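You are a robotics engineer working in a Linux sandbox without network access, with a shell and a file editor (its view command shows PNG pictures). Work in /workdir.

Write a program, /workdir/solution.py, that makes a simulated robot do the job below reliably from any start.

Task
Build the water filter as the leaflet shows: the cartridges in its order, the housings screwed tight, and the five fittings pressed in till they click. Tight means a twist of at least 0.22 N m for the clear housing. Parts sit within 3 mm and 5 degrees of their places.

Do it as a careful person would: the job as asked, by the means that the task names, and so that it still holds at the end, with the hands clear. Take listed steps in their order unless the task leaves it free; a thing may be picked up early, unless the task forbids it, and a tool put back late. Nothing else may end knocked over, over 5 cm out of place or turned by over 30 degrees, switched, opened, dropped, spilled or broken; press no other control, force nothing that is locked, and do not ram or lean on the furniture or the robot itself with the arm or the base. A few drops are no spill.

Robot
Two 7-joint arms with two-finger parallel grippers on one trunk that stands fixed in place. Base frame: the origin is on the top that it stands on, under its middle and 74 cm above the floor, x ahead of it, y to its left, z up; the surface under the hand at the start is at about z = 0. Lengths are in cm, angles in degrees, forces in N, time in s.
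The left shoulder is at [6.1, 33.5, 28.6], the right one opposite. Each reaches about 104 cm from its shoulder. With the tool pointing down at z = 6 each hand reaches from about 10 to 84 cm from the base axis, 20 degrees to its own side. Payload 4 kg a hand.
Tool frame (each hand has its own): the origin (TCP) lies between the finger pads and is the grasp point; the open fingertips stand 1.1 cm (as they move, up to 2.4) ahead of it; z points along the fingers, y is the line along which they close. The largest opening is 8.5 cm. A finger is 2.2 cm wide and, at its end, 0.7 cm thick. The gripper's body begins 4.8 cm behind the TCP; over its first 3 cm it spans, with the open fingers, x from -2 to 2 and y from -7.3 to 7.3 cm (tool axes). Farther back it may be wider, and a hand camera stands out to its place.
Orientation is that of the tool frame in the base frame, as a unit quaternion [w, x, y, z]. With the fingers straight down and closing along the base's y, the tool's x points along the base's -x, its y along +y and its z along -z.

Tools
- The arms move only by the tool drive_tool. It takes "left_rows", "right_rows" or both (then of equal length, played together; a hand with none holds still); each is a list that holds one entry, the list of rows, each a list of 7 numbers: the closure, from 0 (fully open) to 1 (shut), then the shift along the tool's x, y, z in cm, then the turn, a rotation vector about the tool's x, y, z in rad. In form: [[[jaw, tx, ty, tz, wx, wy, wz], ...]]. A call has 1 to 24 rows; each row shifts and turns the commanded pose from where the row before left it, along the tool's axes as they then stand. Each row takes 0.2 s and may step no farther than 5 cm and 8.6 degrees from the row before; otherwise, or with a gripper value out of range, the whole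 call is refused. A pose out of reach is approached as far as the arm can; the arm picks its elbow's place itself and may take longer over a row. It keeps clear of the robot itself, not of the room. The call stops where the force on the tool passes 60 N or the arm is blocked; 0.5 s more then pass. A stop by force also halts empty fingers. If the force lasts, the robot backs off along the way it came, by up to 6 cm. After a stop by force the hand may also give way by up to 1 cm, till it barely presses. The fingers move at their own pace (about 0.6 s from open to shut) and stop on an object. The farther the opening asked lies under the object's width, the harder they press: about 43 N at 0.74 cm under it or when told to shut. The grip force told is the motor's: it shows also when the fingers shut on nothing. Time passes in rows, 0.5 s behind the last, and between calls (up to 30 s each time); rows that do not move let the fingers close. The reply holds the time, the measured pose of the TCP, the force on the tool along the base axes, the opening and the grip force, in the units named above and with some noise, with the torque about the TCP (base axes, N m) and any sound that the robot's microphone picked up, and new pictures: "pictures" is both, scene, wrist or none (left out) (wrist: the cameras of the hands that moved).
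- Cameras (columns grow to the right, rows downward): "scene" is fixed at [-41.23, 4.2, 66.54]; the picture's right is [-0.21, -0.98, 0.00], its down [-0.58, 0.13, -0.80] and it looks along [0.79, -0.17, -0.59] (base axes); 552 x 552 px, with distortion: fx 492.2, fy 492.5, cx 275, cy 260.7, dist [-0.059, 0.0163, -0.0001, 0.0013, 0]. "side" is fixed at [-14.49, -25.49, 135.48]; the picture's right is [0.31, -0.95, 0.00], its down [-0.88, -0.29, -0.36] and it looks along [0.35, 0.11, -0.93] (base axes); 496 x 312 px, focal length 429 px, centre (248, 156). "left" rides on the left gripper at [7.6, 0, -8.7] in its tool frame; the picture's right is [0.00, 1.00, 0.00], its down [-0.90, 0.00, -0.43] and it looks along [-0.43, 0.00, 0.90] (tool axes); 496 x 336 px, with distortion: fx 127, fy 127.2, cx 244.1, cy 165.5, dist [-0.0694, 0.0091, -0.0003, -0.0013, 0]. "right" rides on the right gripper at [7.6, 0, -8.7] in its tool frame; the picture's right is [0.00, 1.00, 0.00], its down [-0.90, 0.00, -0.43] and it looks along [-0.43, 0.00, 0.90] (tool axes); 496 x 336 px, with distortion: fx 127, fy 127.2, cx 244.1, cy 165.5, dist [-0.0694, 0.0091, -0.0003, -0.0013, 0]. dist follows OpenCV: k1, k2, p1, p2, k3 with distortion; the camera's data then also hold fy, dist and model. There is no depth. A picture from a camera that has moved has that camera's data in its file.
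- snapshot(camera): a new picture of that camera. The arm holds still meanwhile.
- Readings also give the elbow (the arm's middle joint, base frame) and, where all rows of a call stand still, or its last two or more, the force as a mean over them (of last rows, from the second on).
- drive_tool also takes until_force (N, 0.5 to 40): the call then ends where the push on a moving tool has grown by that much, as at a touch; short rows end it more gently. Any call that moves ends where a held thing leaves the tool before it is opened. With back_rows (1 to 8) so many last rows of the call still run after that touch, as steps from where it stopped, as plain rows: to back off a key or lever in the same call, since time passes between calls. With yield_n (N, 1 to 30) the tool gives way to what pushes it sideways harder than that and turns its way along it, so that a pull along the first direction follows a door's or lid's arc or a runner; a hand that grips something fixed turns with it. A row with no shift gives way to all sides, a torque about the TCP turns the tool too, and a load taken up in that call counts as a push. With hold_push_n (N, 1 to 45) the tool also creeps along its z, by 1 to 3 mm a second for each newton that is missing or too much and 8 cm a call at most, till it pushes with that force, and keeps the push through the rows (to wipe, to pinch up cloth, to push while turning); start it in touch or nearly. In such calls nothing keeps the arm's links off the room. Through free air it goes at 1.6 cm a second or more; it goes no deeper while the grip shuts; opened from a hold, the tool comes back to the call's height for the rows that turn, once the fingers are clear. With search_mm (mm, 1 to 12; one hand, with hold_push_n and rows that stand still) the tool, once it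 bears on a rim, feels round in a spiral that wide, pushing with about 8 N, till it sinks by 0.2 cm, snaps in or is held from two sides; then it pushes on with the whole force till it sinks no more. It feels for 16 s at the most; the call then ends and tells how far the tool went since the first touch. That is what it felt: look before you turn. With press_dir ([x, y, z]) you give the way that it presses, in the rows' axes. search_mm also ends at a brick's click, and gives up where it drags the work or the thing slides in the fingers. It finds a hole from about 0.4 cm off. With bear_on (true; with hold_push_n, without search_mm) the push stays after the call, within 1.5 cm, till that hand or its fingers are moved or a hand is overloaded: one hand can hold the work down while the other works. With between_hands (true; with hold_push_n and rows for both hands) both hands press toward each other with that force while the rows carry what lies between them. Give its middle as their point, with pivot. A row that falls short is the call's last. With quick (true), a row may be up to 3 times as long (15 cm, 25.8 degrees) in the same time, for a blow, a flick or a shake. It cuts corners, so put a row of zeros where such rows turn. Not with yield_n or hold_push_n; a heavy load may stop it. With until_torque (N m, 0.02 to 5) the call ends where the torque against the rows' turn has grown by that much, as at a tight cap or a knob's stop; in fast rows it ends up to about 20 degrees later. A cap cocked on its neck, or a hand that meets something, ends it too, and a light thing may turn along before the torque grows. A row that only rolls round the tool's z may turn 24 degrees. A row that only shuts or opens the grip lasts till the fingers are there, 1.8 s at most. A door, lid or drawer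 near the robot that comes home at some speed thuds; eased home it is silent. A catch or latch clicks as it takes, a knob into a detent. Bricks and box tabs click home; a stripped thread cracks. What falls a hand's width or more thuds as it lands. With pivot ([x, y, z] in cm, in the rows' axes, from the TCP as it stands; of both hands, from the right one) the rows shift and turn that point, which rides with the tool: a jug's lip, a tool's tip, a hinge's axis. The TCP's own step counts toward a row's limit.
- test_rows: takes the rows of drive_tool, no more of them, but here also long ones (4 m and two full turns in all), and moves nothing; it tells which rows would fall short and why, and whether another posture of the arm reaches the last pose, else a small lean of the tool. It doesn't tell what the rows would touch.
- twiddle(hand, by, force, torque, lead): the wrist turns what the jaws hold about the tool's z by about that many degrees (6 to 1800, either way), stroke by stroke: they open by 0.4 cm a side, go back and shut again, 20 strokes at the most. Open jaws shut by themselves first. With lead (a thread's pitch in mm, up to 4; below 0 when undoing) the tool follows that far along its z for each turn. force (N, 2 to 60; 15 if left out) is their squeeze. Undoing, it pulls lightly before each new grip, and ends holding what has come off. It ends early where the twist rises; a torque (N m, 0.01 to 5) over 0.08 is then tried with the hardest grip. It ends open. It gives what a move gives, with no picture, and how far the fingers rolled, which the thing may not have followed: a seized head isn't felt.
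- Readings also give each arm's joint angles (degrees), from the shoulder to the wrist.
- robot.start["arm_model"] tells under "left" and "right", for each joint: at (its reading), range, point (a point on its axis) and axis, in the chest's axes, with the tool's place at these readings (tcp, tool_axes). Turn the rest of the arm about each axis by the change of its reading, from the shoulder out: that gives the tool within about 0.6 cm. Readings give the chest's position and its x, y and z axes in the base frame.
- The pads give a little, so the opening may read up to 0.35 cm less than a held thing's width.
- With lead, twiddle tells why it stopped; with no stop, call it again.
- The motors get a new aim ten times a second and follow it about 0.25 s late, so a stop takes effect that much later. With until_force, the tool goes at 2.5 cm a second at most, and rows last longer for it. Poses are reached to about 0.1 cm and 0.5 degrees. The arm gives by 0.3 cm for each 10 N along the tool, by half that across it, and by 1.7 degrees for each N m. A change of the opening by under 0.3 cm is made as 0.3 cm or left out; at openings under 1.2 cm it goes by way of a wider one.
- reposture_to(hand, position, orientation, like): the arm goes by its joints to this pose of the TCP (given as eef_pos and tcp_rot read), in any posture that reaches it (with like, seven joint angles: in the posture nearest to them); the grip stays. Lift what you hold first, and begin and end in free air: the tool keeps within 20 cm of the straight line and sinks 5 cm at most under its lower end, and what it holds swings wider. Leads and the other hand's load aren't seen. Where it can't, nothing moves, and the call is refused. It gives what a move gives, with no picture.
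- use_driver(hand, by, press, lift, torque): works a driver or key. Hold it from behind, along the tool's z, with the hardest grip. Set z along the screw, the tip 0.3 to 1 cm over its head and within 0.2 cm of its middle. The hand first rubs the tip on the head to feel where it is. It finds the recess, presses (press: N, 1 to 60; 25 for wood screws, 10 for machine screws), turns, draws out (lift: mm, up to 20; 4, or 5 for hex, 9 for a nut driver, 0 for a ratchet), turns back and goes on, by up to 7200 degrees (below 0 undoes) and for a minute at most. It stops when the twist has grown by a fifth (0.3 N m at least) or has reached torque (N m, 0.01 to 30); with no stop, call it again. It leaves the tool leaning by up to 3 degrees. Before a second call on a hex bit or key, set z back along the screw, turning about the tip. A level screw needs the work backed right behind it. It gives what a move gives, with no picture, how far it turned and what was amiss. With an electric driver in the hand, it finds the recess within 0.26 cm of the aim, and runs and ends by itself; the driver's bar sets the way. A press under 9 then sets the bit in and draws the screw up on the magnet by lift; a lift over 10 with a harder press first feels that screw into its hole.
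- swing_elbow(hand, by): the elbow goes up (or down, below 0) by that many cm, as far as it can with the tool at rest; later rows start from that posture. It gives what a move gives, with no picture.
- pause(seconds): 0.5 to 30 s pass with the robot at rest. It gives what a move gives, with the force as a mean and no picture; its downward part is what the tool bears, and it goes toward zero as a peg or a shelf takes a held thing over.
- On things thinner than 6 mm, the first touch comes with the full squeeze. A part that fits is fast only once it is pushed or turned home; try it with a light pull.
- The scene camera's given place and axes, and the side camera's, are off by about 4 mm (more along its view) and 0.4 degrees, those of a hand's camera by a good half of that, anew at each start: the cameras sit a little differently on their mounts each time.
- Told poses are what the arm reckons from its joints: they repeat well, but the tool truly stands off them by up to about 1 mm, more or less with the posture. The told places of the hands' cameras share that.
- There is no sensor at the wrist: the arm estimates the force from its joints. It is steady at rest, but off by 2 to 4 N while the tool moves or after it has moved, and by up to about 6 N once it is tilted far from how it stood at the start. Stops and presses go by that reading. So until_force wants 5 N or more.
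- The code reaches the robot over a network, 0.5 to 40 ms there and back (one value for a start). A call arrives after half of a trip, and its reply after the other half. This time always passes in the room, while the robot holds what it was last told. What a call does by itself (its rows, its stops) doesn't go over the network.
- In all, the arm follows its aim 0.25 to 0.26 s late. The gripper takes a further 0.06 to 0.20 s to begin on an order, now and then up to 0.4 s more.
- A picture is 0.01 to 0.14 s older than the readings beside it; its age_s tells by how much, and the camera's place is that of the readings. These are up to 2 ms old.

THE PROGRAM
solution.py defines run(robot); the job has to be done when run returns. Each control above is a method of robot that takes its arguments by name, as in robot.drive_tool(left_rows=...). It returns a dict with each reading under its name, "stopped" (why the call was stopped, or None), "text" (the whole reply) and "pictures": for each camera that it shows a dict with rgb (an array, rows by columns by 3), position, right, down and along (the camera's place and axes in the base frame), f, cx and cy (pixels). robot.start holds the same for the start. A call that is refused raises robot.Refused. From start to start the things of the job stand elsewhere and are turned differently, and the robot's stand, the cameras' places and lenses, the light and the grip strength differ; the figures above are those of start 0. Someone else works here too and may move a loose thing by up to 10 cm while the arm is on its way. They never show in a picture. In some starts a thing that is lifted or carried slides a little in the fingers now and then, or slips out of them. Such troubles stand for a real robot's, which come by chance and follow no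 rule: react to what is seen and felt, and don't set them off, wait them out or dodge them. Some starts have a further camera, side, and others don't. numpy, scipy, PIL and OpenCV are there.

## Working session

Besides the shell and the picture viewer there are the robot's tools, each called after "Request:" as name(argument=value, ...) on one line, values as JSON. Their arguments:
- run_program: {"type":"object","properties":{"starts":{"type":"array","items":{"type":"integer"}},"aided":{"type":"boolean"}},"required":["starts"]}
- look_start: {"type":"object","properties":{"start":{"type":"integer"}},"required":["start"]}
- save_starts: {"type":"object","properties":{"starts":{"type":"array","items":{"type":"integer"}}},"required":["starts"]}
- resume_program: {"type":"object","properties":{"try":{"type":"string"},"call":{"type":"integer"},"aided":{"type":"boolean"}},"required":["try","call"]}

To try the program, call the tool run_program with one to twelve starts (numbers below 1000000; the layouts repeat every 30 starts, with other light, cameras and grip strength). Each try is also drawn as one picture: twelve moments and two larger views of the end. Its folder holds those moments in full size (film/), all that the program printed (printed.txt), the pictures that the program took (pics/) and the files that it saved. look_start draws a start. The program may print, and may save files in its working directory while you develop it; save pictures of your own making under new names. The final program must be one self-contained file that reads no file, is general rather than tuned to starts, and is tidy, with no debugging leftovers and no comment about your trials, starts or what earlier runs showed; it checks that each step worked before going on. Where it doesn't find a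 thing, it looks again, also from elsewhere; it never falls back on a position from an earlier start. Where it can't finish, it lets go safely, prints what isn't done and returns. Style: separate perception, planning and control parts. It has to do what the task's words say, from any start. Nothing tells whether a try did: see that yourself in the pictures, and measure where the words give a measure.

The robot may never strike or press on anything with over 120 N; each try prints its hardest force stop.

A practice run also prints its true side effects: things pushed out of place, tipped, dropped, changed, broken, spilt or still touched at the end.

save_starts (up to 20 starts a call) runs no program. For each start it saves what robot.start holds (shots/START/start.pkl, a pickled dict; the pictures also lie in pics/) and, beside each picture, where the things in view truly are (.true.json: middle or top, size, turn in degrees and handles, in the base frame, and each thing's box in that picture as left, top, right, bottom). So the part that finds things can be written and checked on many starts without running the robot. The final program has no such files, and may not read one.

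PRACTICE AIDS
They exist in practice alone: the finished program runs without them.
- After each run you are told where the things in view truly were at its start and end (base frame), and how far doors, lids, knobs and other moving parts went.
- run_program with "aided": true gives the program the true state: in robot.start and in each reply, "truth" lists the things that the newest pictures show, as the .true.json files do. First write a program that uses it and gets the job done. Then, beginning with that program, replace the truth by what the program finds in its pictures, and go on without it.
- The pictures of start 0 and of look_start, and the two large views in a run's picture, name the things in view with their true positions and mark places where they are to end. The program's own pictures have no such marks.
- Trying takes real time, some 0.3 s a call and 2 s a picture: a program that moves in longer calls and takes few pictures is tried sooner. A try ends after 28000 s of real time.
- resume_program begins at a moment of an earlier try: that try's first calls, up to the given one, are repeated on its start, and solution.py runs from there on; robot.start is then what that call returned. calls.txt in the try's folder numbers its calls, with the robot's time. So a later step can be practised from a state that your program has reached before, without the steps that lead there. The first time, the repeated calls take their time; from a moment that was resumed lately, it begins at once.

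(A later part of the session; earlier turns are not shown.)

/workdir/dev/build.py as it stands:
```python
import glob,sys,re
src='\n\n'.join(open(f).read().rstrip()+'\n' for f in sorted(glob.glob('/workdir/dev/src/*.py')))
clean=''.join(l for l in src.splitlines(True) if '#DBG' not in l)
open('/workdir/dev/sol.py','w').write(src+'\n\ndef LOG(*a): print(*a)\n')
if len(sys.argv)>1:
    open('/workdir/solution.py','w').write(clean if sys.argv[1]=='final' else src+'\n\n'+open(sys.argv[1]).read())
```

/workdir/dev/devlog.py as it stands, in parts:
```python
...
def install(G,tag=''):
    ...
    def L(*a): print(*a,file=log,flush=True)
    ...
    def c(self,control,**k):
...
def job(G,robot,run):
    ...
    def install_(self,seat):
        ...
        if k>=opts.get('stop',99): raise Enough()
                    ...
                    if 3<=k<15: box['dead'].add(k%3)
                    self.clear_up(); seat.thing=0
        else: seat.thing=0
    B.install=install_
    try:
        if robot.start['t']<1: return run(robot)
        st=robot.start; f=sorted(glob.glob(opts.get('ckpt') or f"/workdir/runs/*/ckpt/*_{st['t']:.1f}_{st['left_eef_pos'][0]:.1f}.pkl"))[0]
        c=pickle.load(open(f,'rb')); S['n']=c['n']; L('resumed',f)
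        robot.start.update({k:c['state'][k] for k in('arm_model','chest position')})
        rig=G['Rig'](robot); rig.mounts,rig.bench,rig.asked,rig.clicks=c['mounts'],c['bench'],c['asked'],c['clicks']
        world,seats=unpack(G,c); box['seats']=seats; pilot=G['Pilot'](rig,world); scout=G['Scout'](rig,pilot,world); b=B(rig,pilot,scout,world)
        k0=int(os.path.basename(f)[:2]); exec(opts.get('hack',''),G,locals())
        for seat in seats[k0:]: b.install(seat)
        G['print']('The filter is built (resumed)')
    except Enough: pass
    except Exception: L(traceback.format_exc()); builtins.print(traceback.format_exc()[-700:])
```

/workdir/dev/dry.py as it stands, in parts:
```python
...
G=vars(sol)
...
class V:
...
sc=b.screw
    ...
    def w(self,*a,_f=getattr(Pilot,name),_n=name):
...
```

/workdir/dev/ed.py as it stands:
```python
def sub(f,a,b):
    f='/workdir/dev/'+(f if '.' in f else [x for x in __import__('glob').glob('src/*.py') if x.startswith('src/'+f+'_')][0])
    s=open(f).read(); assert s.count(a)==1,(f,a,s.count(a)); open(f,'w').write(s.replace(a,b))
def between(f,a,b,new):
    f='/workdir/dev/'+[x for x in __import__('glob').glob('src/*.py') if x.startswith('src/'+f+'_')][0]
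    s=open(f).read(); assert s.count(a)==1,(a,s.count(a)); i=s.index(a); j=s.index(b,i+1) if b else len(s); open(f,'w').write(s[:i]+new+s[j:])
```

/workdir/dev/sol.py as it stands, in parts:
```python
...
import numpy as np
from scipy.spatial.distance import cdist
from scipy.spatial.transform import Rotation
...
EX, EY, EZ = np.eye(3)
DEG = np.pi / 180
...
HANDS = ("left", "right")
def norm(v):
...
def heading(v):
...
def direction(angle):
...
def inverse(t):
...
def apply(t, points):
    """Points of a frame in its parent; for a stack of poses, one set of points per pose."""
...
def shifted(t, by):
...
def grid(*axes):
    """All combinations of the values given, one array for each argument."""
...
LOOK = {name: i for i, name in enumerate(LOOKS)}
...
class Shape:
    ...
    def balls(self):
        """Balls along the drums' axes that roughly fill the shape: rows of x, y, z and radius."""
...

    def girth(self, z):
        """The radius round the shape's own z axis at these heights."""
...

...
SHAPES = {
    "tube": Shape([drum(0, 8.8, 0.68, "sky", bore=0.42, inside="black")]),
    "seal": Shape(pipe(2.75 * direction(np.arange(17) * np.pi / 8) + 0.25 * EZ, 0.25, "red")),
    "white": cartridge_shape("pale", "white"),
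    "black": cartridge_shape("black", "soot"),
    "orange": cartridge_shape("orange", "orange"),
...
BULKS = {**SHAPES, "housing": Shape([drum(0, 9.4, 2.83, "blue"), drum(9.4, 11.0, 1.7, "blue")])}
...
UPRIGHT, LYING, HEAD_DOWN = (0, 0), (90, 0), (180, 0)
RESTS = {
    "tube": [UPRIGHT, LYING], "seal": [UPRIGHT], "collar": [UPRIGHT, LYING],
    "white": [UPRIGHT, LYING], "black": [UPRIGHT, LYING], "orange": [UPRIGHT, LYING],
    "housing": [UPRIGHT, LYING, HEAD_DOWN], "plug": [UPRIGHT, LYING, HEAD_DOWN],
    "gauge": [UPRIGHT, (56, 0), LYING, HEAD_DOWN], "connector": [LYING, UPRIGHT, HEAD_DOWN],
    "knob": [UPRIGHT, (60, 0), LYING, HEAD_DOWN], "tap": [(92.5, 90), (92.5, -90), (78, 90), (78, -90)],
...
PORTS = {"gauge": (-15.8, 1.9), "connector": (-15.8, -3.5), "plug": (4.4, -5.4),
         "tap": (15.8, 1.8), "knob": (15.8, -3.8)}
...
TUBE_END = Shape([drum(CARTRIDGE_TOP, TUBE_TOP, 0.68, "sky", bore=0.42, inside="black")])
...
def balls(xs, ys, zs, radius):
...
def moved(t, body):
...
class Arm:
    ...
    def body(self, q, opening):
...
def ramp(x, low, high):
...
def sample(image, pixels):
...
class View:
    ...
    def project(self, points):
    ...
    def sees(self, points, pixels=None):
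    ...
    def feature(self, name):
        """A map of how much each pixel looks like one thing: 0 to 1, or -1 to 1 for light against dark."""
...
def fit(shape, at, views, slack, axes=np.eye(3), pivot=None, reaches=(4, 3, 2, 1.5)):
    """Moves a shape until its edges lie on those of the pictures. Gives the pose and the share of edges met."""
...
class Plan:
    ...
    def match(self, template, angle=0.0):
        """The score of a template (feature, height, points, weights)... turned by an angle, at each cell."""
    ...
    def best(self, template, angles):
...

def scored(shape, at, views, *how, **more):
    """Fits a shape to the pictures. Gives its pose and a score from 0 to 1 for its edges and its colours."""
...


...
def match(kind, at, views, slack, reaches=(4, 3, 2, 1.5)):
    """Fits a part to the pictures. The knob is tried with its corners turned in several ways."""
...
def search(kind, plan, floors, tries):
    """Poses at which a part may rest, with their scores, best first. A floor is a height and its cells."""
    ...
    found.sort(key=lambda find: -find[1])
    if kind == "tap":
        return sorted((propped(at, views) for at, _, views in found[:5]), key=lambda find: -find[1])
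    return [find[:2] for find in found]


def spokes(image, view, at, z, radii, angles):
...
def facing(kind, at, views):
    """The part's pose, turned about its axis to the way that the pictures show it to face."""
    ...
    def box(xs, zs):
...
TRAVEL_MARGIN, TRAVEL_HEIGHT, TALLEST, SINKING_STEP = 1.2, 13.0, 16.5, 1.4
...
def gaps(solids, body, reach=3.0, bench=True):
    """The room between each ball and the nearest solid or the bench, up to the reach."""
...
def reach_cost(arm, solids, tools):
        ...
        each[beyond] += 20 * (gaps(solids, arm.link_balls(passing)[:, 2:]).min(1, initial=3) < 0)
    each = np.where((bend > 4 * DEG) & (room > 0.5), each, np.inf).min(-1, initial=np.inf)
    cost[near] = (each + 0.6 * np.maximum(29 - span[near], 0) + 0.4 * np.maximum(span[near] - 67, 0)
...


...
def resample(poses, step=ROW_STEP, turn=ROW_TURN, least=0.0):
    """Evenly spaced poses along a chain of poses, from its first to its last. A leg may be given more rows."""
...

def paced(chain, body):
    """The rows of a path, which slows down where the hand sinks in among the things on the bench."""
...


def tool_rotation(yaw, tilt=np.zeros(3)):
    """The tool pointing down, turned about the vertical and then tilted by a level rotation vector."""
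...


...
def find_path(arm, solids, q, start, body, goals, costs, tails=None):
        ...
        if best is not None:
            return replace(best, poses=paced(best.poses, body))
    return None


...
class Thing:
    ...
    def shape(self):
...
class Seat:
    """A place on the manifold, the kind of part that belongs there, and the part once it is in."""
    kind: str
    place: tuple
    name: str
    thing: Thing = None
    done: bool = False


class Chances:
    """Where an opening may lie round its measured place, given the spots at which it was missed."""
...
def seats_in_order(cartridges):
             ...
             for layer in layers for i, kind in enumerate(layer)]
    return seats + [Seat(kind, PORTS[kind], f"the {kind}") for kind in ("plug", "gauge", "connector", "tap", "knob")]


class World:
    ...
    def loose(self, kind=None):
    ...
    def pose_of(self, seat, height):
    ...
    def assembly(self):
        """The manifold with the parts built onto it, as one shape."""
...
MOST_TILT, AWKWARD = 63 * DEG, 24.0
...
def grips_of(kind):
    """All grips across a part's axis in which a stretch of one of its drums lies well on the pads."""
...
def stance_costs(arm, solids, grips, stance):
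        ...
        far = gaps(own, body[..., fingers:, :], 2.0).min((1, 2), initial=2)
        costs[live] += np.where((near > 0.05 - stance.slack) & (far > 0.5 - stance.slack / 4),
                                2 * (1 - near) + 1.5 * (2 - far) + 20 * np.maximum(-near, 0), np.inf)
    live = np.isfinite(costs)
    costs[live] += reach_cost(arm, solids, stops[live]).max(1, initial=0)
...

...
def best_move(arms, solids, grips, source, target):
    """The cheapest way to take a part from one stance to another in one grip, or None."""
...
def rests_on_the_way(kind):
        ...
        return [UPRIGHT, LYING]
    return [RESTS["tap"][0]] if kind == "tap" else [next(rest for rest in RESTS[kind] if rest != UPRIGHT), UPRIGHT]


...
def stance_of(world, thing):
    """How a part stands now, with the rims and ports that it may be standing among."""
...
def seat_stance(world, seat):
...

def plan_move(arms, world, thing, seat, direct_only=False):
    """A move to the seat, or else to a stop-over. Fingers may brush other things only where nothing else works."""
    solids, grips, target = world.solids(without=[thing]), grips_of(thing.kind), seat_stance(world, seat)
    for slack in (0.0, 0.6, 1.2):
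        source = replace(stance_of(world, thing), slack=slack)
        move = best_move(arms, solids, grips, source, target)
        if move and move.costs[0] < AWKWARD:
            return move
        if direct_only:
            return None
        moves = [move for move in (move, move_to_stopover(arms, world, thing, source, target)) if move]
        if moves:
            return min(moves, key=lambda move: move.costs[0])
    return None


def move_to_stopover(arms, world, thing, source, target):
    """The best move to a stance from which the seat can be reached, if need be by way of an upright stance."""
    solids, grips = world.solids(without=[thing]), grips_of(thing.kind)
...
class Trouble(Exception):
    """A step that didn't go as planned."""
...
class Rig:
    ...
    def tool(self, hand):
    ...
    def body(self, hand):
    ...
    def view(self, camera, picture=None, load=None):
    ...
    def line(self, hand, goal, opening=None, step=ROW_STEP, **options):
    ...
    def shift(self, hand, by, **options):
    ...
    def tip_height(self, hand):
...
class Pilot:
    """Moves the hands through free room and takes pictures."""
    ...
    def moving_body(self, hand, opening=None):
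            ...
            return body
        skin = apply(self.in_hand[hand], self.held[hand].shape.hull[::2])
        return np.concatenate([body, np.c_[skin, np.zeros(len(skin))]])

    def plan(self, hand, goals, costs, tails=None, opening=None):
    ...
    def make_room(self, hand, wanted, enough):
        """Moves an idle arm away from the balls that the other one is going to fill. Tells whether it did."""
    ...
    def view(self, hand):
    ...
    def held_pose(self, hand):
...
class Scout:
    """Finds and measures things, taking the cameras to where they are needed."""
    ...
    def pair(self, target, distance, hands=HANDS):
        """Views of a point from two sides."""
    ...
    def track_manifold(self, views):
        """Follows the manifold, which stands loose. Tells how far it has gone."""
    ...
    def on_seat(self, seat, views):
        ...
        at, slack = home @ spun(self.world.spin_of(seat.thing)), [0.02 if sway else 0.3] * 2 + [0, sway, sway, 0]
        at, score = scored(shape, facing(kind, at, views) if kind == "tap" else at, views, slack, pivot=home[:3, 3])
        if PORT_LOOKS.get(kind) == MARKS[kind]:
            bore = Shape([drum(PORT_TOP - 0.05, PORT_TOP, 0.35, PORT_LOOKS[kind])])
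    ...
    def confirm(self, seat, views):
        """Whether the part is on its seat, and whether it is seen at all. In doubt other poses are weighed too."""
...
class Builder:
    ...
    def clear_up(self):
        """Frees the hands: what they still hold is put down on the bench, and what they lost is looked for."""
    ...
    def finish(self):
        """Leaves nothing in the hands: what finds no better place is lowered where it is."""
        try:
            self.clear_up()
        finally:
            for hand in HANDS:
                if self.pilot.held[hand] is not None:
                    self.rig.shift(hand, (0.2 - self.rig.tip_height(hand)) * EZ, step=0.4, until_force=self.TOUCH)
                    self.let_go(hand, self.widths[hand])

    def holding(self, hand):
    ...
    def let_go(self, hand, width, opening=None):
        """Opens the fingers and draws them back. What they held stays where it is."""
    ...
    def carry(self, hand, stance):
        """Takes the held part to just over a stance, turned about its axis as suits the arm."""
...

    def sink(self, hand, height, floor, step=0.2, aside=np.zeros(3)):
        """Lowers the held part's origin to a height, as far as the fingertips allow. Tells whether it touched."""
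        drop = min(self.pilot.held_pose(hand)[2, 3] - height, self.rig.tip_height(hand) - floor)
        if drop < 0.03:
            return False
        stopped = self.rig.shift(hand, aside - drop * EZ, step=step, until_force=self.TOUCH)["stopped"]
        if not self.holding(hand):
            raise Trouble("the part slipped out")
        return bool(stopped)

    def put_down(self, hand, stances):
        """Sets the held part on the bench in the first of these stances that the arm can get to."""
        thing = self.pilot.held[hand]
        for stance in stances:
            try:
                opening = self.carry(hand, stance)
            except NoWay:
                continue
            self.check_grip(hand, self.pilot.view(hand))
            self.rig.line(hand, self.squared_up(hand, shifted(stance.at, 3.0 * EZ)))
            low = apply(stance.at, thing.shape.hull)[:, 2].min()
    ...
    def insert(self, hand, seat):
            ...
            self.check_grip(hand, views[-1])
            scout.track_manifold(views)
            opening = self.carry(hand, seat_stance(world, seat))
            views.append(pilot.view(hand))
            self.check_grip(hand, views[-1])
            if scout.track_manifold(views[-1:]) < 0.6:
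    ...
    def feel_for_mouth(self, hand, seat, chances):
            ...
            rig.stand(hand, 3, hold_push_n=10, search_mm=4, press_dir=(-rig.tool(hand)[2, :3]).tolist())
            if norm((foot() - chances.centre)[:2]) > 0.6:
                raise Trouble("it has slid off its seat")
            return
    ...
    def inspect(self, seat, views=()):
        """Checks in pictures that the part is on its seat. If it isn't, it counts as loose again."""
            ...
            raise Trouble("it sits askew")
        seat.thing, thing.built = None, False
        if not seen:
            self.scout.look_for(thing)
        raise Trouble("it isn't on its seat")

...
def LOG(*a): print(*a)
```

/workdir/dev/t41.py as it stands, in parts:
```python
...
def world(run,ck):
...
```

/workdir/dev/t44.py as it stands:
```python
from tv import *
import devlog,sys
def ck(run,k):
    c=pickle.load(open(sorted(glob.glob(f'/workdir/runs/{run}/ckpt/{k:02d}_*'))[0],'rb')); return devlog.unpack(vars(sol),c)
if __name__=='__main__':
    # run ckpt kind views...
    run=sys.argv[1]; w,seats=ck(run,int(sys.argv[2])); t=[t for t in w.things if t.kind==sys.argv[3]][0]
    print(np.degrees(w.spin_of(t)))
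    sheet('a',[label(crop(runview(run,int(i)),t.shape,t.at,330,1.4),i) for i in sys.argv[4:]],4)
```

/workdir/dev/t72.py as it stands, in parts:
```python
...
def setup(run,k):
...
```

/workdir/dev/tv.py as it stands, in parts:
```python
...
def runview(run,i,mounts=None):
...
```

```bash
cd /workdir/dev; cat > e1.py <<'E'
from ed import *
sub('fg','''    return [RESTS["tap"][0]] if kind == "tap" else [next(rest for rest in RESTS[kind] if rest != UPRIGHT), UPRIGHT]
''','''    if kind == "tap":
        return RESTS[kind][:1]
    natural = next(rest for rest in RESTS[kind] if rest != UPRIGHT)
    return [natural, UPRIGHT] + [LYING] * (natural != LYING)
''')
sub('fg','''        costs[live] += np.where((near > 0.05 - stance.slack) & (far > 0.5 - stance.slack / 4),
                                2 * (1 - near) + 1.5 * (2 - far) + 20 * np.maximum(-near, 0), np.inf)
''','''        closeness = 2 * (1 - near) + 6 * np.maximum(0.5 - near, 0) + 14 * np.maximum(-near, 0) + 1.5 * (2 - far)
        costs[live] += np.where((near > 0.05 - stance.slack) & (far > 0.5 - stance.slack / 4), closeness, np.inf)
''')
between('e','def paced(','def tool_rotation','''def paced(chain, body, solids):
    """The rows of a path. A fast arm cuts corners, so it slows down close to things and as it sinks in among them."""
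    fine = resample(chain, 1.0, 2 * DEG)
    swept = moved(fine, body)
    lowest = swept[..., 2].min(1)
    sinking = -np.diff(lowest) * (lowest[1:] < TALLEST + 1.5) / SINKING_STEP
    room = minimum_filter1d(gaps(solids, swept, 6.0), 5, axis=0)[1:]
    passing = (norm(np.diff(swept[..., :3], axis=0)) / np.maximum(room, TRAVEL_MARGIN) * (room < 6.0)).max(1)
    return resample(fine, least=np.maximum(sinking, passing))


''')
sub('e','paced(best.poses, body)','paced(best.poses, body, own)')
sub('a','from scipy.spatial.distance','from scipy.ndimage import minimum_filter1d\nfrom scipy.spatial.distance')
sub('b','''    def girth(self, z):''','''    def body(self):
        """Points on the drums' rims and balls within the longer drums, in the same form."""
        within = [[*(a + z * axis), radius] for a, axis, length, radius in
                  zip(self.a, self.axis, self.length, self.radius) for z in np.arange(radius, length - radius, 1.5)]
        return np.array([[*point, 0.0] for point in self.hull[::2]] + within)

    def girth(self, z):''')
sub('h','''        skin = apply(self.in_hand[hand], self.held[hand].shape.hull[::2])
        return np.concatenate([body, np.c_[skin, np.zeros(len(skin))]])
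''','''        return np.concatenate([body, moved(self.in_hand[hand], BULKS[self.held[hand].kind].body())])
''')
between('j','    def sink(','    def put_down','''    def sink(self, hand, height, floor, step=0.2, aside=np.zeros(3)):
        """Lowers the held part's origin to a height, as far as the fingertips allow. Tells whether it touched.

        The force reading is unsteady, so an early touch counts only when it comes twice at one height.
        """
        rig = self.rig
        drop = min(self.pilot.held_pose(hand)[2, 3] - height, rig.tip_height(hand) - floor)
        if drop < 0.03:
            return False
        goal, short = shifted(rig.tool(hand), aside - drop * EZ), np.inf
        for _ in range(4):
            stopped = rig.line(hand, goal, step=step, until_force=self.TOUCH)["stopped"]
            if not self.holding(hand):
                raise Trouble("the part slipped out")
            before, short = short, (rig.tool(hand) - goal)[2, 3]
            if not stopped or short < 0.45 or before - short < 0.12:
                break
        return bool(stopped)

''')
sub('j','''[:2]) > 0.6:
                raise Trouble("it has slid off its seat")''','''[:2]) > (1.0 if seat.kind in PORTS else 0.6):
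                raise Trouble("it has slid off its seat")''')
# collar check
sub('f','''    """A place on the manifold, the kind of part that belongs there, and the part once it is in."""''',
'''    """A place on the manifold, the kind of part that belongs there, and the part once it is in.

    A housing's seat covers that of a collar, which has to be there still when the housing goes on.
    """''')
sub('f','''    done: bool = False

''','''    done: bool = False
    covers: "Seat" = None

''')
sub('f','''    return seats + [Seat(kind, PORTS''','''    for housing, collar in zip(seats[-3:], seats[-6:]):
        housing.covers = collar
    return seats + [Seat(kind, PORTS''')
sub('j','''                self.clear_up()
                if seat.thing is None:
''','''                self.clear_up()
                if seat.covers and seat.covers.thing is None:
                    self.install(seat.covers)
                    if seat.covers.thing is None:
                        return
                if seat.thing is None:
''')
sub('j','''        seat.thing, thing.built = None, False
        if not seen:''','''        seat.thing, seat.done, thing.built = None, False, False
        if not seen:''')
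sub('j','''        raise Trouble("it isn't on its seat")''','''        raise Trouble(f"the {seat.kind} isn't on its seat")''')
sub('j','''            scout.track_manifold(views)
            opening = self.carry(''','''            scout.track_manifold(views)
            if seat.covers:
                self.inspect(seat.covers, views)
            opening = self.carry(''')
sub('i','''        at, score = scored(shape, facing(kind, at, views) if kind == "tap" else at, views, slack, pivot=home[:3, 3])
''','''        if kind == "tap" and len(views) > 1 and not seat.squared:
            at = facing(kind, at, views)
        at, score = scored(shape, at, views, slack, pivot=home[:3, 3])
        if kind == "collar":
            LOG(f"    bare {max(bare_tube(home, view) for view in views):.2f}")  #DBG
            score *= ramp(max(bare_tube(home, view) for view in views), 0.28, 0.1)
'''.replace(' and not seat.squared',''))
sub('d','''def scored(shape''','''def bare_tube(at, view):
    """How much a view shows of a tube's blue side where a collar at this pose would hide it."""
    angle, z = grid(heading(apply(inverse(at), view.eye)) + np.linspace(-0.7, 0.7, 5), np.linspace(0.2, 0.9, 4))
    points = apply(at, SHAPES["tube"].radius[0] * direction(angle) + np.outer(z, EZ))
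    return (sample(view.feature("blue"), view.project(points)) * view.sees(points)).mean()


def scored(shape''')
sub('j','''        """Leaves nothing in the hands: what finds no better place is lowered where it is."""
        try:
            self.clear_up()
        finally:
            for hand in HANDS:
                if self.pilot.held[hand] is not None:
                    self.rig.shift(hand, (0.2 - self.rig.tip_height(hand)) * EZ, step=0.4, until_force=self.TOUCH)
                    self.let_go(hand, self.widths[hand])
''','''        """Leaves the hands empty and away from the work. What finds no better place is lowered where it is."""
        try:
            self.clear_up()
        finally:
            for hand in HANDS:
                if self.pilot.held[hand] is not None:
                    self.rig.shift(hand, (0.2 - self.rig.tip_height(hand)) * EZ, step=0.4, until_force=self.TOUCH)
                    self.let_go(hand, self.widths[hand])
                self.pilot.make_room(hand, moved(self.world.manifold, self.world.assembly().balls()), 10.0)
''')
E
PYTHONPATH=. python3 e1.py; python3 build.py; sed -n '/^def pack/,/^def job/p' devlog.py; python3 t72.py | grep plan
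```

```text
def pack(world,seats,rig,n):
    return dict(n=n,state={k:v for k,v in rig.state.items() if k not in('pictures','truth')},mounts=rig.mounts,bench=rig.bench,asked=rig.asked,clicks=rig.clicks,
        world={k:v for k,v in vars(world).items() if k!='things'},things=[(t.kind,t.at,t.built) for t in world.things],
        seats=[(s.kind,s.place,s.name,None if not s.thing else world.things.index(s.thing),s.done) for s in seats])
def unpack(G,c):
    w=G['World'](c['world']['manifold']); vars(w).update(c['world']); w.things=[G['Thing'](*t) for t in c['things']]
    return w,[G['Seat'](k,p,n,None if i is None else w.things[i],d) for k,p,n,i,d in c['seats']]
def job(G,robot,run):
 plan ('right', np.float64(23.63587285258168), Stance(at=array([[ -0.  ,  -0.91,  -0.41,  53.07],
 plan ('left', np.float64(24.131876511737545), Stance(at=array([[  0.  ,   0.03,   1.  ,  21.44],
 plan ('right', np.float64(39.20421650605076), None) 0.6766788959503174
```

```bash
cd /workdir/dev; PYTHONPATH=. python3 - <<'E'
from ed import *
sub('devlog.py',"    return w,[G['Seat'](k,p,n,None if i is None else w.things[i],d) for k,p,n,i,d in c['seats']]",
"""    seats=[G['Seat'](k,p,n,None if i is None else w.things[i],d) for k,p,n,i,d in c['seats']]
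    for i in (12,13,14): seats[i].covers=seats[i-3]
    return w,seats""")
sub('devlog.py',"    B.install=install_\n","""    B.install=install_
    fin=B.finish
    def finish_(self):
        import numpy as np
        try:
            self.clear_up(); w=self.world; sc=self.scout; L('FINAL LOOK')
            for k in (19,16):
                s=box['seats'][k]
                if s.done:
                    vs=sc.pair(w.pose_of(s,6.0)[:3,3],13); sc.track_manifold(vs); h=w.pose_of(s,3.0)
                    at=G['facing'](s.kind,h,vs); f=G['FACES'][s.kind]
                    L(f"FINAL {s.kind} {np.degrees(G['wrap'](f*G['heading']((G['inverse'](h)@at)[:3,0]))/f):.1f}")
            s=box['seats'][18]
            if s.done:
                vs=sc.pair(G['apply'](w.pose_of(s,3.0),(2.2,0,13)),9); sc.track_manifold(vs); h=w.pose_of(s,3.0)
                at,q=G['best_of'](G['scored'](G['SPOUT'],h@G['spun'](a*G['DEG']),vs,[0.02,0.02,0.1,0.02,0.02,0.2],pivot=h[:3,3]) for a in (-10,-5,0,5,10))
                L(f"FINAL tap {np.degrees(G['heading']((G['inverse'](h)@at)[:3,0])):.1f} score {q:.2f}")
        except Exception: L(traceback.format_exc())
        fin(self)
    B.finish=finish_
""")
E
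cat dry.py; cat fake.py | head -80
```

```text
"""dry run of the control flow on the kinematic stand-in, perception stubbed"""
from fake import *
import devlog,sys
G=vars(sol)
if sys.argv[1].isdigit() and len(sys.argv[1])<3:
    r=Fake(int(sys.argv[1])); rig=Rig(r); world=pickle.load(open(f'worlds/{sys.argv[1]}.pkl','rb')); world.surveyed=True; seats=[s for s in seats_in_order(CARTRIDGES)]
    for k in KIT:
        for _ in range(world.missing(k)): seats.remove([s for s in seats if s.kind==k][-1])
else:
    f=sorted(glob.glob(f'/workdir/runs/{sys.argv[1]}/ckpt/00*'))[0]; c=pickle.load(open(f,'rb'))
    r=Fake(0); r.start.update(c['state']); r.q={h:np.radians(c['state'][h+'_joint angles']) for h in HANDS}
    rig=Rig(r); world,seats=devlog.unpack(G,c)
ARMS.update(rig.arms); r.twiddle=lambda **k:{**r.reply(),'stopped':'twist'}
pilot=Pilot(rig,world); scout=Scout(rig,pilot,world); b=Builder(rig,pilot,scout,world)
sol.LOG=lambda *a:None
class V:
    def __init__(s,e): s.eye=e
N=[0,0]
def view(h): N[1]+=1; return V(apply(rig.tool(h),CAMERA_AT))
pilot.view=view; scout.measure=lambda t,v:True; scout.still_there=lambda *a:True; scout.track_manifold=lambda v:0; scout.dbg_pose=lambda *a:0
scout.mouth=lambda seat,v:world.pose_of(seat,0.)[:3,3]; b.check_grip=lambda *a:None; b.holding=lambda h:True
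def insp(seat,views=None): pilot.look(world.pose_of(seat,FITS[seat.kind].home)[:3,3]+seat.thing.shape.middle,17); seat.thing.at=pose(world.pose_of(seat,FITS[seat.kind].home)[:3,3],about(EZ,heading(seat.thing.at[:3,0])))
b.inspect=insp; scout.sits=lambda seat:(insp(seat),True)[1]; b.feel_level=lambda h,e:e; sol.facing=lambda k,at,v:at
pr=b.press
def press(seat): pr(seat); rig.clicks+=1; return 0.0
b.press=press; b.tighten=lambda h,w:(rig.grip(h,w+1.5),True)[1]
sc=b.screw
def tw(**k): rig.grip(k['hand'],4.9); return {**r.reply(),'stopped':'twist'}
r.twiddle=tw
call=rig.call
def cc(*a,**k): N[0]+=1; return call(*a,**k)
rig.call=cc
for name in ('raise_elbow','clear_way','detour','reposture'):
    def w(self,*a,_f=getattr(Pilot,name),_n=name):
        x=_f(self,*a)
        if x: print(_n[:3].upper(),end=' ')
        return x
    setattr(Pilot,name,w)
b.ROUNDS=5; go=Pilot.go
def go2(self,hand,goals,costs,tails=None,opening=None):
    try: return go(self,hand,goals,costs,tails,opening)
    except NoWay:
        if len(sys.argv)>2:
            print('\nNOWAY',hand,sys._getframe(1).f_code.co_name,'other',np.degrees(rig.joints(other(hand))).round(),rig.tool(other(hand))[:3,3].round())
            __import__('whyno').why(hand,goals,costs,tails,self.surroundings(hand),self.moving_body(hand,opening),rig.joints(hand),rig.tool(hand),rig.arms[hand])
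        raise
Pilot.go=go2
import os
if 'MR' in os.environ:
    mr=Pilot.make_room
    def mr2(self,hand,wanted,enough):
        now=gaps([Balls(wanted)],rig.body(hand)[2:],18,bench=False).min()
        arm=rig.arms[hand]; tools=resting_poses(arm); bodies=arm.body(arm.solve(tools,np.zeros(len(tools))),FULL_OPENING)[:,2:]
        room=gaps([Balls(wanted)],bodies,18,bench=False).min(1)
        if os.environ['MR']=='2' and now<enough:
            rc=reach_cost(arm,self.surroundings(hand),tools)
            for i in np.argsort(-room)[:60:3]: print(tools[i,:3,3].round(),'room %.1f reach %.1f'%(room[i],rc[i]),'free %.1f'%gaps(self.surroundings(hand),moved(tools[i],self.moving_body(hand))).min(),self.plan(hand,tools[i:i+1],np.zeros(1)) is not None)
        x=mr(self,hand,wanted,enough); print('\nMR',hand,'now %.1f'%now,enough,'best %.1f'%room.max(),tools[room.argmax(),:3,3].round(),'->',x,rig.tool(hand)[:3,3].round(),np.degrees(rig.joints(hand)).round(), 'room', np.sort(room)[::-4][:12].round(0)); return x
    Pilot.make_room=mr2
FROM=int(os.environ.get('FROM',0)); TO=int(os.environ.get('TO',99)); rng=np.random.default_rng(int(os.environ.get('SEED',0)))
tk=b.take
def take(thing,seat,move):
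    c=thing.centre; m=tk(thing,seat,move)
    if m.stopover or len(sys.argv)>2: print(f"[{thing.kind[:3]} {c[:2].round().astype(int).tolist()} {m.hand[0]}{m.costs[0]:.0f}"+(f">{m.stopover.at[:2,3].round().astype(int).tolist()}{'U' if lean(m.stopover.at)<.1 else ''}]" if m.stopover else ']'),end=' ')
    return m
b.take=take
if 'SEED' in os.environ:
    for t in world.things:
        if t.kind in('seal','tube'): continue
        for _ in range(20):
            at=turned(shifted(t.at,rng.uniform(0,10)*direction(rng.uniform(0,7))),about(EZ,rng.uniform(-.5,.5)),t.centre)
            h=apply(at,t.shape.hull)
            if gaps(world.solids(without=[t])+[Balls(a.column) for a in rig.arms.values()],np.c_[h,np.zeros(len(h))],bench=False).min()>1.5: t.at=at; break
for k,s in enumerate(seats):
    if k<FROM:
        s.thing=world.loose(s.kind)[0]; s.thing.built=True; s.thing.at=world.pose_of(s,FITS[s.kind].home); continue
    if k>=TO: break
    t=time.process_time()
    b.install(s)
    if not s.done: print('FAILED',s.name); break
    if time.process_time()-t>6: print(s.kind[:3]+f'{time.process_time()-t:.0f}',end=' ')
print('L'+sys.argv[1],'calls',N,'t',round(r.t))
"""kinematic stand-in for the robot, to test planning offline"""
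from tv import *
class Fake:
    class Refused(Exception): pass
    def __init__(s,start):
        s.start=load(start); s.q={h:np.radians(s.start[h+'_joint angles']) for h in HANDS}; s.w={h:8.5 for h in HANDS}; s.t=0; s.hold={h:0 for h in HANDS}
    def reply(s):
        r={'t':s.t,'stopped':None,'text':''}
        for h in HANDS:
            T=ARMS[h].forward(s.q[h]); x,y,z,w=Rotation.from_matrix(T[:3,:3]).as_quat()
            r.update({h+'_eef_pos':T[:3,3].round(2).tolist(),h+'_tcp_rot':[w,x,y,z],h+'_joint angles':np.degrees(s.q[h]).tolist(),h+'_gripper_width':max(s.w[h],s.hold[h]),h+'_force':[0,0,0],h+'_wrist_torque':[0,0,0]})
        return r
    def drive_tool(s,**k):
        for h in HANDS:
            if h+'_rows' in k:
                T=ARMS[h].forward(s.q[h])
                for row in k[h+'_rows'][0]:
                    assert norm(np.array(row[1:4]))<5 and (norm(np.array(row[4:]))<8.6*DEG or norm(np.array(row[1:6]))<1e-6)
                    T0=T
                    for f in (.5,1):
                        T=T0@pose(np.array(row[1:4])*f,from_rotvec(np.array(row[4:])*f)); s.q[h]=np.clip(ARMS[h].follow(s.q[h],T,3)[0],*ARMS[h].limits.T)
                    s.w[h]=8.5*(1-row[0]); s.t+=.2
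        s.t+=.5; return s.reply()
    def swing_elbow(s,hand,by):
        a=ARMS[hand]; q=s.q[hand]; s.q[hand]=np.clip(a.solve(a.forward(q),np.zeros(()),False,q[5]<0),*a.limits.T); s.t+=3; return s.reply()
    def reposture_to(s,hand,position,orientation,like): s.q[hand]=np.radians(like); s.t+=8; return s.reply()
    def snapshot(s,camera):
        p=dict(s.start['pictures'][camera])
        if camera in HANDS:
            T=ARMS[camera].forward(s.q[camera]); p.update(position=apply(T,CAMERA_AT),right=T[:3,1],down=T[:3,:3]@[-.903,0,-.43],along=T[:3,:3]@[-.43,0,.903])
        return {'pictures':{camera:p}}
```

```bash
cd /workdir/dev; ./dd 035_start30 035_start35 035_start41 035_start33; cp -r src /tmp/src_new; mkdir -p /tmp/old; FROM=15 TO=16 V=v W=2500 ./dd 029_start28; cat whyno.py
```

```text
RAI RAI [hou [55, -37] r6>[27, -26]U] RAI hou6 [hou [65, -42] r6>[59, -41]U] [hou [30, -38] r6>[43, -49]U] RAI [plu [43, 0] r27>[-1, -18]] RAI RAI plu10 RAI RAI RAI tap11 L035_start30 calls [576, 144] t 884 
RAI [hou [11, -49] r6>[15, -2]U] RAI RAI RAI [hou [27, -37] r6>[12, 11]U] RAI [hou [5, -19] l15>[45, 33]U] [plu [48, -9] l18>[47, 32]] RAI RAI DET RAI RAI tap9 [kno [32, -32] r19>[44, -46]] RAI [kno [42, -47] r14>[36, -5]] RAI RAI DET RAI CLE kno13 L035_start35 calls [629, 153] t 989 
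RAI RAI [hou [21, -33] r6>[15, -2]U] [hou [12, -21] l8>[35, 63]] [hou [35, 58] l6>[35, 58]U] RAI RAI hou6 [plu [40, -35] r17>[46, -31]] RAI RAI RAI [con [57, -18] r8>[52, -31]] CLE con7 [tap [31, -19] l10>[42, 58]] RAI tap13 [kno [36, 0] l21>[41, 54]] RAI DET kno7 L035_start41 calls [647, 153] t 990 
[hou [3, -20] l7>[43, 45]U] RAI CLE DET RAI hou8 [hou [36, -38] r10>[10, -14]] [hou [13, -10] l6>[43, 45]U] RAI RAI hou8 RAI [hou [28, -27] l18>[51, 43]U] RAI [plu [51, 5] l16>[53, 37]] RAI RAI RAI RAI [con [37, 0] l13>[12, 10]] tap9 L035_start33 calls [608, 150] t 947 
DET DET  NOWAY right come_before other [  0.  17.  32. 118. -12.  48. -22.] [38. 48. 17.]  from q [-27.  15.  -2. 117.   1.  48.  90.] [ 36.82 -47.91  17.  ] to [ 51.28 -22.75   7.08] q [10. 57.  0. 66. -5. 86. -8.]   [('link Block[151, 1, 100] 3', 24)] the plug: the right hand finds no way DET DET  NOWAY right come_before other [  0.  17.  32. 118. -12.  48. -22.] [38. 48. 17.]  from q [ 6. 20. 11. 72. -4. 88.  4.] [ 52.   -33.54  36.  ] to [ 51.28 -22.75   7.08] q [10. 57.  0. 66. -5. 86. -8.]   [('link Block[151, 1, 100] 3', 18), ('hand Block[151, 1, 100]', 4)] the plug: the right hand finds no way DET DET  NOWAY right come_before other [  0.  17.  32. 118. -12.  48. -22.] [38. 48. 17.]  from q [  9.  15.  13. 118.  -4.  48.   6.] [ 40.   -33.54  17.  ] to [ 51.28 -22.75   7.08] q [10. 57.  0. 66. -5. 86. -8.]   [('link Block[151, 1, 100] 3', 24)] the plug: the right hand finds no way DET DET  NOWAY right come_before other [  0.  17.  32. 118. -12.  48. -22.] [38. 48. 17.]  from q [ 8. 20. 13. 72. -5. 88.  5.] [ 52.   -33.54  36.  ] to [ 51.28 -22.75   7.08] q [10. 57.  0. 66. -5. 86. -8.]   [('link Block[151, 1, 100] 3', 18), ('hand Block[151, 1, 100]', 4)] the plug: the right hand finds no way DET DET  NOWAY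 right come_before other [  0.  17.  32. 118. -12.  48. -22.] [38. 48. 17.]  from q [ 11.  15.  15. 118.  -5.  48.   7.] [ 40.01 -33.54  17.  ] to [ 51.28 -22.75   7.08] q [10. 57.  0. 66. -5. 86. -8.]   [('link Block[151, 1, 100] 3', 24)] the plug: the right hand finds no way FAILED the plug L029_start28 calls [16, 5] t 28 
from tv import *
from collections import Counter
def why(hand,goals,costs,tails,solids,body,q,start,arm):
    print(' from q',np.degrees(q).round(),start[:3,3],'to',goals[0,:3,3],'q',np.degrees(arm.solve(goals[0],np.zeros(()))).round())
    C=Counter(); pr=sol.path_risk
    def name(s): return type(s).__name__+str(((s.low+s.high)/2).round().astype(int).tolist())
    def f(arm,solids,own,body,poses,joints):
        swept=moved(resample(poses,1.3,5*DEG),body); room=gaps(own,swept).min(1); ends=min(room[0],room[-1])
        if room.min()<min(TRAVEL_MARGIN,ends-.1): C['hand '+name(min(own,key=lambda s:gaps([s],swept,bench=False).min()))]+=1
        else: C['link '+name(min(solids,key=lambda s:link_gap(arm,[s],joints).min()))+' %d'%link_gap(arm,[],joints).min()]+=1
        return np.inf
    sol.path_risk=f; find_path(arm,solids,q,start,body,goals,costs,tails); sol.path_risk=pr; print(' ',C.most_common(5))
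```

```bash
cd /workdir/dev; PYTHONPATH=. python3 - <<'E'
from ed import *
between('fg','def plan_move','def move_to_stopover','''def plan_move(arms, world, thing, seat, direct_only=False):
    """A move to the seat, or else to a stop-over. Fingers may brush other things only where nothing else works."""
    solids, grips, target = world.solids(without=[thing]), grips_of(thing.kind), seat_stance(world, seat)
    moves = []
    for slack in (0.0, 0.6, 1.2):
        source = replace(stance_of(world, thing), slack=slack)
        move = best_move(arms, solids, grips, source, target)
        if move and move.costs[0] < AWKWARD:
            return move
        if direct_only:
            return None
        moves += filter(None, (move, move_to_stopover(arms, world, thing, source, target)))
        if any(move.costs[0] < 2.2 * AWKWARD for move in moves):
            break
    return min(moves, key=lambda move: move.costs[0], default=None)


''')
sub('e','(room > 0.5), each','(room > 1.0), each')
E
python3 build.py;  FROM=15 TO=16 V=v W=900 ./dd 029_start28; cat > many.sh <<'E'
#!/bin/bash
# many.sh seed runs...
s=$1; shift; SEED=$s W=2000 ./dd "$@" | sed 's/RAI //g' | grep -o "the [a-z 0-9]*: [a-z ]*\|FAILED [a-z 0-9]*\|L0[0-9_a-z]* calls [^t]*t [0-9]*\|Trace.*" | tr '\n' ';'; echo
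E
chmod +x many.sh; time ./many.sh 1 029_start1{2,3,4,5,6,7,8,9} 2>&1; ls ../runs | grep "028\|029" | tr '\n' ' '
```

```text
[plu [48, -23] r39>[48, -39]] [plu [48, -38] l11] plu21 L029_start28 calls [50, 9] t 76 
Traceback (most recent call last):   File "/workdir/dev/dry.py", line 10, in <module>     f=sorted(glob.glob(f'/workdir/runs/{sys.argv[1]}/ckpt/00*'))[0]; c=pickle.load(open(f,'rb'))       ~~~~~~~~~~~~~~~~~~~~~~~~~~~~~~~~~~~~~~~~~~~~~~~~~~~~~~~~~~^^^ IndexError: list index out of range ;Traceback (most recent call last):   File "/workdir/dev/dry.py", line 10, in <module>     f=sorted(glob.glob(f'/workdir/runs/{sys.argv[1]}/ckpt/00*'))[0]; c=pickle.load(open(f,'rb'))       ~~~~~~~~~~~~~~~~~~~~~~~~~~~~~~~~~~~~~~~~~~~~~~~~~~~~~~~~~~^^^ IndexError: list index out of range ;Traceback (most recent call last):   File "/workdir/dev/dry.py", line 10, in <module>     f=sorted(glob.glob(f'/workdir/runs/{sys.argv[1]}/ckpt/00*'))[0]; c=pickle.load(open(f,'rb'))       ~~~~~~~~~~~~~~~~~~~~~~~~~~~~~~~~~~~~~~~~~~~~~~~~~~~~~~~~~~^^^ IndexError: list index out of range ;Traceback (most recent call last):   File "/workdir/dev/dry.py", line 10, in <module>     f=sorted(glob.glob(f'/workdir/runs/{sys.argv[1]}/ckpt/00*'))[0]; c=pickle.load(open(f,'rb'))       ~~~~~~~~~~~~~~~~~~~~~~~~~~~~~~~~~~~~~~~~~~~~~~~~~~~~~~~~~~^^^ IndexError: list index out of range ;Traceback (most recent call last):   File "/workdir/dev/dry.py", line 10, in <module>     f=sorted(glob.glob(f'/workdir/runs/{sys.argv[1]}/ckpt/00*'))[0]; c=pickle.load(open(f,'rb'))       ~~~~~~~~~~~~~~~~~~~~~~~~~~~~~~~~~~~~~~~~~~~~~~~~~~~~~~~~~~^^^ IndexError: list index out of range ;Traceback (most recent call last):   File "/workdir/dev/dry.py", line 10, in <module>     f=sorted(glob.glob(f'/workdir/runs/{sys.argv[1]}/ckpt/00*'))[0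]; c=pickle.load(open(f,'rb'))       ~~~~~~~~~~~~~~~~~~~~~~~~~~~~~~~~~~~~~~~~~~~~~~~~~~~~~~~~~~^^^ IndexError: list index out of range ;Traceback (most recent call last):   File "/workdir/dev/dry.py", line 10, in <module>     f=sorted(glob.glob(f'/workdir/runs/{sys.argv[1]}/ckpt/00*'))[0]; c=pickle.load(open(f,'rb'))       ~~~~~~~~~~~~~~~~~~~~~~~~~~~~~~~~~~~~~~~~~~~~~~~~~~~~~~~~~~^^^ IndexError: list index out of range ;Traceback (most recent call last):   File "/workdir/dev/dry.py", line 10, in <module>     f=sorted(glob.glob(f'/workdir/runs/{sys.argv[1]}/ckpt/00*'))[0]; c=pickle.load(open(f,'rb'))       ~~~~~~~~~~~~~~~~~~~~~~~~~~~~~~~~~~~~~~~~~~~~~~~~~~~~~~~~~~^^^ IndexError: list index out of range ;
028_start12 028_start13 028_start14 028_start15 028_start16 028_start17 028_start18 028_start19 028_start20 028_start21 028_start22 028_start23 029_start24 029_start25 029_start26 029_start27 029_start28 029_start29 029_start43 029_start44 029_start45 029_start46 029_start47 029_start49 
real	0m2.454s
user	0m4.204s
sys	0m0.525s
```

```bash
cd /workdir/dev; cat > all.sh <<'E'
#!/bin/bash
./many.sh $1 028_start{12..23} 029_start{24..29} 035_start{30..41} | tr ';' '\n' | awk '/^L0/{printf "%s%s:%s ", (t?"\n":""), substr($1,11), $NF; if(t)print t; t="";next} {t=t" | "$0} END{print t}'
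E
chmod +x all.sh; time timeout 570 ./many.sh 1 028_start{12..23} | tr ';' '\n'
```

```text
L028_start12 calls [620, 150] t 963
L028_start13 calls [585, 147] t 905
Traceback (most recent call last):   File "/workdir/dev/dry.py", line 79, in <module>     b.install(s)     ~~~~~~~~~^^^   File "/workdir/dev/sol.py", line 2421, in install     self.bring(seat)     ~~~~~~~~~~^^^^^^   File "/workdir/dev/sol.py", line 2485, in bring     thing, move = self.choose(seat)                   ~~~~~~~~~~~^^^^^^   File "/workdir/dev/sol.py", line 2469, in choose     self.scout.survey()     ~~~~~~~~~~~~~~~~~^^   File "/workdir/dev/sol.py", line 2229, in survey     self.take_stock(views, world.surveyed)     ~~~~~~~~~~~~~~~^^^^^^^^^^^^^^^^^^^^^^^   File "/workdir/dev/sol.py", line 2254, in take_stock     world.racks = find_racks(plan, world.open_bench(plan), world.racks if world.surveyed else {})                   ~~~~~~~~~~^^^^^^^^^^^^^^^^^^^^^^^^^^^^^^^^^^^^^^^^^^^^^^^^^^^^^^^^^^^^^^^^^^^^^   File "/workdir/dev/sol.py", line 1045, in find_racks     scores, angles = plan.best(template, np.arange(0, 180, 2) * DEG)                      ~~~~~~~~~^^^^^^^^^^^^^^^^^^^^^^^^^^^^^^^^^^^^^^   File "/workdir/dev/sol.py", line 798, in best     score = self.match(template, angle)   File "/workdir/dev/sol.py", line 791, in match     score += cv2.filter2D(self.layer(feature, z), -1, kernel, borderType=cv2.BORDER_CONSTANT)                           ~~~~~~~~~~^^^^^^^^^^^^   File "/workdir/dev/sol.py", line 779, in layer     for view, (maps, weight) in zip(self.views, self._maps(z)))                                                 ~~~~~~~~~~^^^   File "/workdir/dev/sol.py", line 765, in _maps     pixels = view.project(points)              ^^^^^^^^^^^^ AttributeError: 'V' object has no attribute 'project' 
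the housing of socket 2: the left hand finds no way 
the housing of socket 2: there is no place to put it down hou
the housing of socket 3: the left hand finds no way 
L028_start15 calls [683, 158] t 1078
L028_start16 calls [768, 150] t 1043
Traceback (most recent call last):   File "/workdir/dev/dry.py", line 79, in <module>     b.install(s)     ~~~~~~~~~^^^   File "/workdir/dev/sol.py", line 2421, in install     self.bring(seat)     ~~~~~~~~~~^^^^^^   File "/workdir/dev/sol.py", line 2485, in bring     thing, move = self.choose(seat)                   ~~~~~~~~~~~^^^^^^   File "/workdir/dev/sol.py", line 2469, in choose     self.scout.survey()     ~~~~~~~~~~~~~~~~~^^   File "/workdir/dev/sol.py", line 2229, in survey     self.take_stock(views, world.surveyed)     ~~~~~~~~~~~~~~~^^^^^^^^^^^^^^^^^^^^^^^   File "/workdir/dev/sol.py", line 2254, in take_stock     world.racks = find_racks(plan, world.open_bench(plan), world.racks if world.surveyed else {})                   ~~~~~~~~~~^^^^^^^^^^^^^^^^^^^^^^^^^^^^^^^^^^^^^^^^^^^^^^^^^^^^^^^^^^^^^^^^^^^^^   File "/workdir/dev/sol.py", line 1045, in find_racks     scores, angles = plan.best(template, np.arange(0, 180, 2) * DEG)                      ~~~~~~~~~^^^^^^^^^^^^^^^^^^^^^^^^^^^^^^^^^^^^^^   File "/workdir/dev/sol.py", line 798, in best     score = self.match(template, angle)   File "/workdir/dev/sol.py", line 791, in match     score += cv2.filter2D(self.layer(feature, z), -1, kernel, borderType=cv2.BORDER_CONSTANT)                           ~~~~~~~~~~^^^^^^^^^^^^   File "/workdir/dev/sol.py", line 779, in layer     for view, (maps, weight) in zip(self.views, self._maps(z)))                                                 ~~~~~~~~~~^^^   File "/workdir/dev/sol.py", line 765, in _maps     pixels = view.project(points)              ^^^^^^^^^^^^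 AttributeError: 'V' object has no attribute 'project' 
L028_start18 calls [666, 150] t 974
the knob: the right hand finds no way 
L028_start19 calls [666, 161] t 1043
L028_start20 calls [648, 150] t 1029
L028_start21 calls [580, 144] t 876
L028_start22 calls [625, 153] t 968
the housing of socket 3: there is no place to put it down hou
L028_start23 calls [614, 147] t 953

real	6m20.568s
user	11m34.207s
sys	0m11.298s
```

```bash
cd /workdir/dev; PYTHONPATH=. python3 - <<'E'
from ed import *
sub('dry.py',"    if k>=TO: break\n","    if k>=TO: break\n    if not world.loose(s.kind): continue\n")
sub('dry.py',"print('L'+sys.argv[1]","b.finish(); print('END',[rig.tool(h)[:3,3].round().tolist() for h in HANDS],end=' ')\nprint('L'+sys.argv[1]")
E
cat > t82.py <<'E'
from t72 import *
run='035_start30'; w,seats,rig=setup(run,12)
sol.LOG=lambda *a:print(*a)
rig.view=lambda *a,**k: runview(run,129)
sc=Scout(rig,Pilot(rig,w),w); sc.glance=lambda *a,**k:[]
for vs in ((120,121),(127,128)):
    print(vs,sc.confirm(seats[12].covers,[runview(run,i) for i in vs]))
E
python3 t82.py 2>&1 | cut -c1-150; FROM=18 ./dd 035_start41 035_start36
```

```text
    manifold support 0.40 moved [-0.01  0.08] -0.13
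    bare 0.01
    inspect collar score 0.31 off [ 0.05 -0.01  0.  ] lean 0.0
(120, 121) (True, True)
    manifold support 0.12 moved [ 0.09 -0.33] -1.02
    bare 0.09
    inspect collar score 0.17 off [ 0.11 -0.04 -0.  ] lean 0.0
    manifold support 0.36 moved [ 0. -0.] -0.01
    bare 0.10
    inspect collar score 0.17 off [ 0.11 -0.04 -0.  ] lean 0.0
    manifold support 0.36 moved [-0. -0.] -0.00
    bare 0.10
    inspect collar score 0.17 off [ 0.11 -0.04 -0.  ] lean 0.0
    confirm 0.17 against 0.26 apart 2.30 at [-1.07 -0.46 -1.43] lean 25
(127, 128) (np.True_, np.True_)
RAI [tap [31, -19] l10>[42, 58]] RAI RAI RAI tap17 [kno [36, 0] l21>[41, 54]] RAI DET kno8 END [[48.0, 14.0, 36.0], [58.0, -9.0, 54.0]] L035_start41 calls [111, 24] t 189 
[tap [72, -36] r10>[52, -48]] RAI RAI tap30 END [[37.0, 19.0, 17.0], [42.0, -50.0, 24.0]] L035_start36 calls [100, 24] t 143 
```

```bash
cd /workdir/dev; cat > t75.py <<'E'
from t44 import *
from sol import *
import re
for s in range(30,42):
    run=f'035_start{s}'; L=open(f'/workdir/runs/{run}/log.txt').read().splitlines()
    seat=None; vs=[]
    for i,l in enumerate(L):
        m=re.match(r'SEAT (\d+)',l)
        if m: seat=int(m[1])
        m=re.search(r'view (\d+) (left|right)',l)
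        if m: vs.append(int(m[1]))
        if 'lined up' in l and seat in (9,10,11,12,13,14):
            w,seats=ck(run,seat); views=[runview(run,k) for k in vs[-3:-1]]
            if vs[-1]==130 and s==30: w.manifold=shifted(w.manifold,np.array([-1,-0.6,0]))
            w.manifold=fit(w.assembly(),w.manifold,views,[0.5,0.5,0,0,0,0.02],reaches=(7,5,3,1.5))[0]
            home=w.pose_of(seats[seat],10.0); z=w.pose_of(seats[seat],0.0)
            at,sc=scored(SHAPES['collar'],home,views,[0.3,0.3,0,0,0,0])
            at2,sb=fit(TUBE_END,z,views,[0.4,0.4,0,0,0,0],reaches=(4,2.5,1.5))
            print(s,seat,seats[6+seat%3].kind,'COLLAR' if seat>11 else 'none',round(sc,2),round(sb,2),round(max(bare_tube(shifted(at2,10*EZ),v) for v in views),2))
E
python3 t75.py | sort -k4,4 -k3,3 | awk '{k=$3" "$4; a[k]=a[k]" "$5"/"$6"/"$7} END{for(k in a)print k":"a[k]}' | sort
```

```text
black COLLAR: 0.32/0.26/0.0 0.37/0.4/0.0 0.32/0.41/0.0 0.43/0.56/0.0 0.34/0.37/0.01 0.38/0.44/0.0 0.38/0.38/0.0 0.35/0.5/0.0 0.36/0.6/0.01 0.35/0.35/0.08 0.41/0.48/0.02 0.32/0.48/0.0
black none: 0.1/0.43/0.9 0.11/0.51/0.97 0.11/0.61/0.99 0.09/0.68/0.99 0.14/0.5/0.94 0.14/0.61/1.0 0.1/0.54/1.0 0.1/0.7/0.96 0.12/0.54/0.91 0.13/0.57/1.0 0.17/0.61/1.0 0.21/0.59/0.77 0.16/0.82/0.91
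orange COLLAR: 0.31/0.3/0.04 0.43/0.5/0.02 0.39/0.43/0.0 0.36/0.47/0.0 0.33/0.3/0.08 0.42/0.35/0.0 0.33/0.41/0.06 0.37/0.52/0.01 0.37/0.4/0.02 0.35/0.29/0.07 0.48/0.51/0.03 0.41/0.59/0.0
orange none: 0.09/0.34/0.29 0.06/0.42/0.22 0.13/0.61/0.16 0.06/0.68/0.26 0.05/0.54/0.41 0.04/0.47/0.06 0.07/0.48/0.47 0.06/0.57/0.03 0.09/0.52/0.1 0.07/0.54/0.25 0.03/0.54/0.06 0.06/0.71/0.15
white COLLAR: 0.16/0.39/0.09 0.3/0.28/0.0 0.42/0.43/0.0 0.35/0.4/0.0 0.37/0.58/0.0 0.18/0.33/0.08 0.37/0.4/0.0 0.29/0.43/0.01 0.33/0.5/0.0 0.36/0.34/0.01 0.3/0.31/0.0 0.44/0.42/0.02 0.44/0.48/0.0
white none: 0.11/0.53/0.51 0.16/0.56/0.86 0.13/0.66/0.54 0.12/0.61/0.5 0.18/0.66/0.14 0.14/0.55/0.13 0.09/0.66/0.55 0.11/0.61/0.5 0.13/0.64/0.35 0.13/0.74/0.35 0.1/0.52/0.85 0.13/0.55/0.87 0.14/0.63/0.95 0.15/0.47/0.42 0.12/0.62/0.43 0.09/0.47/0.55
```

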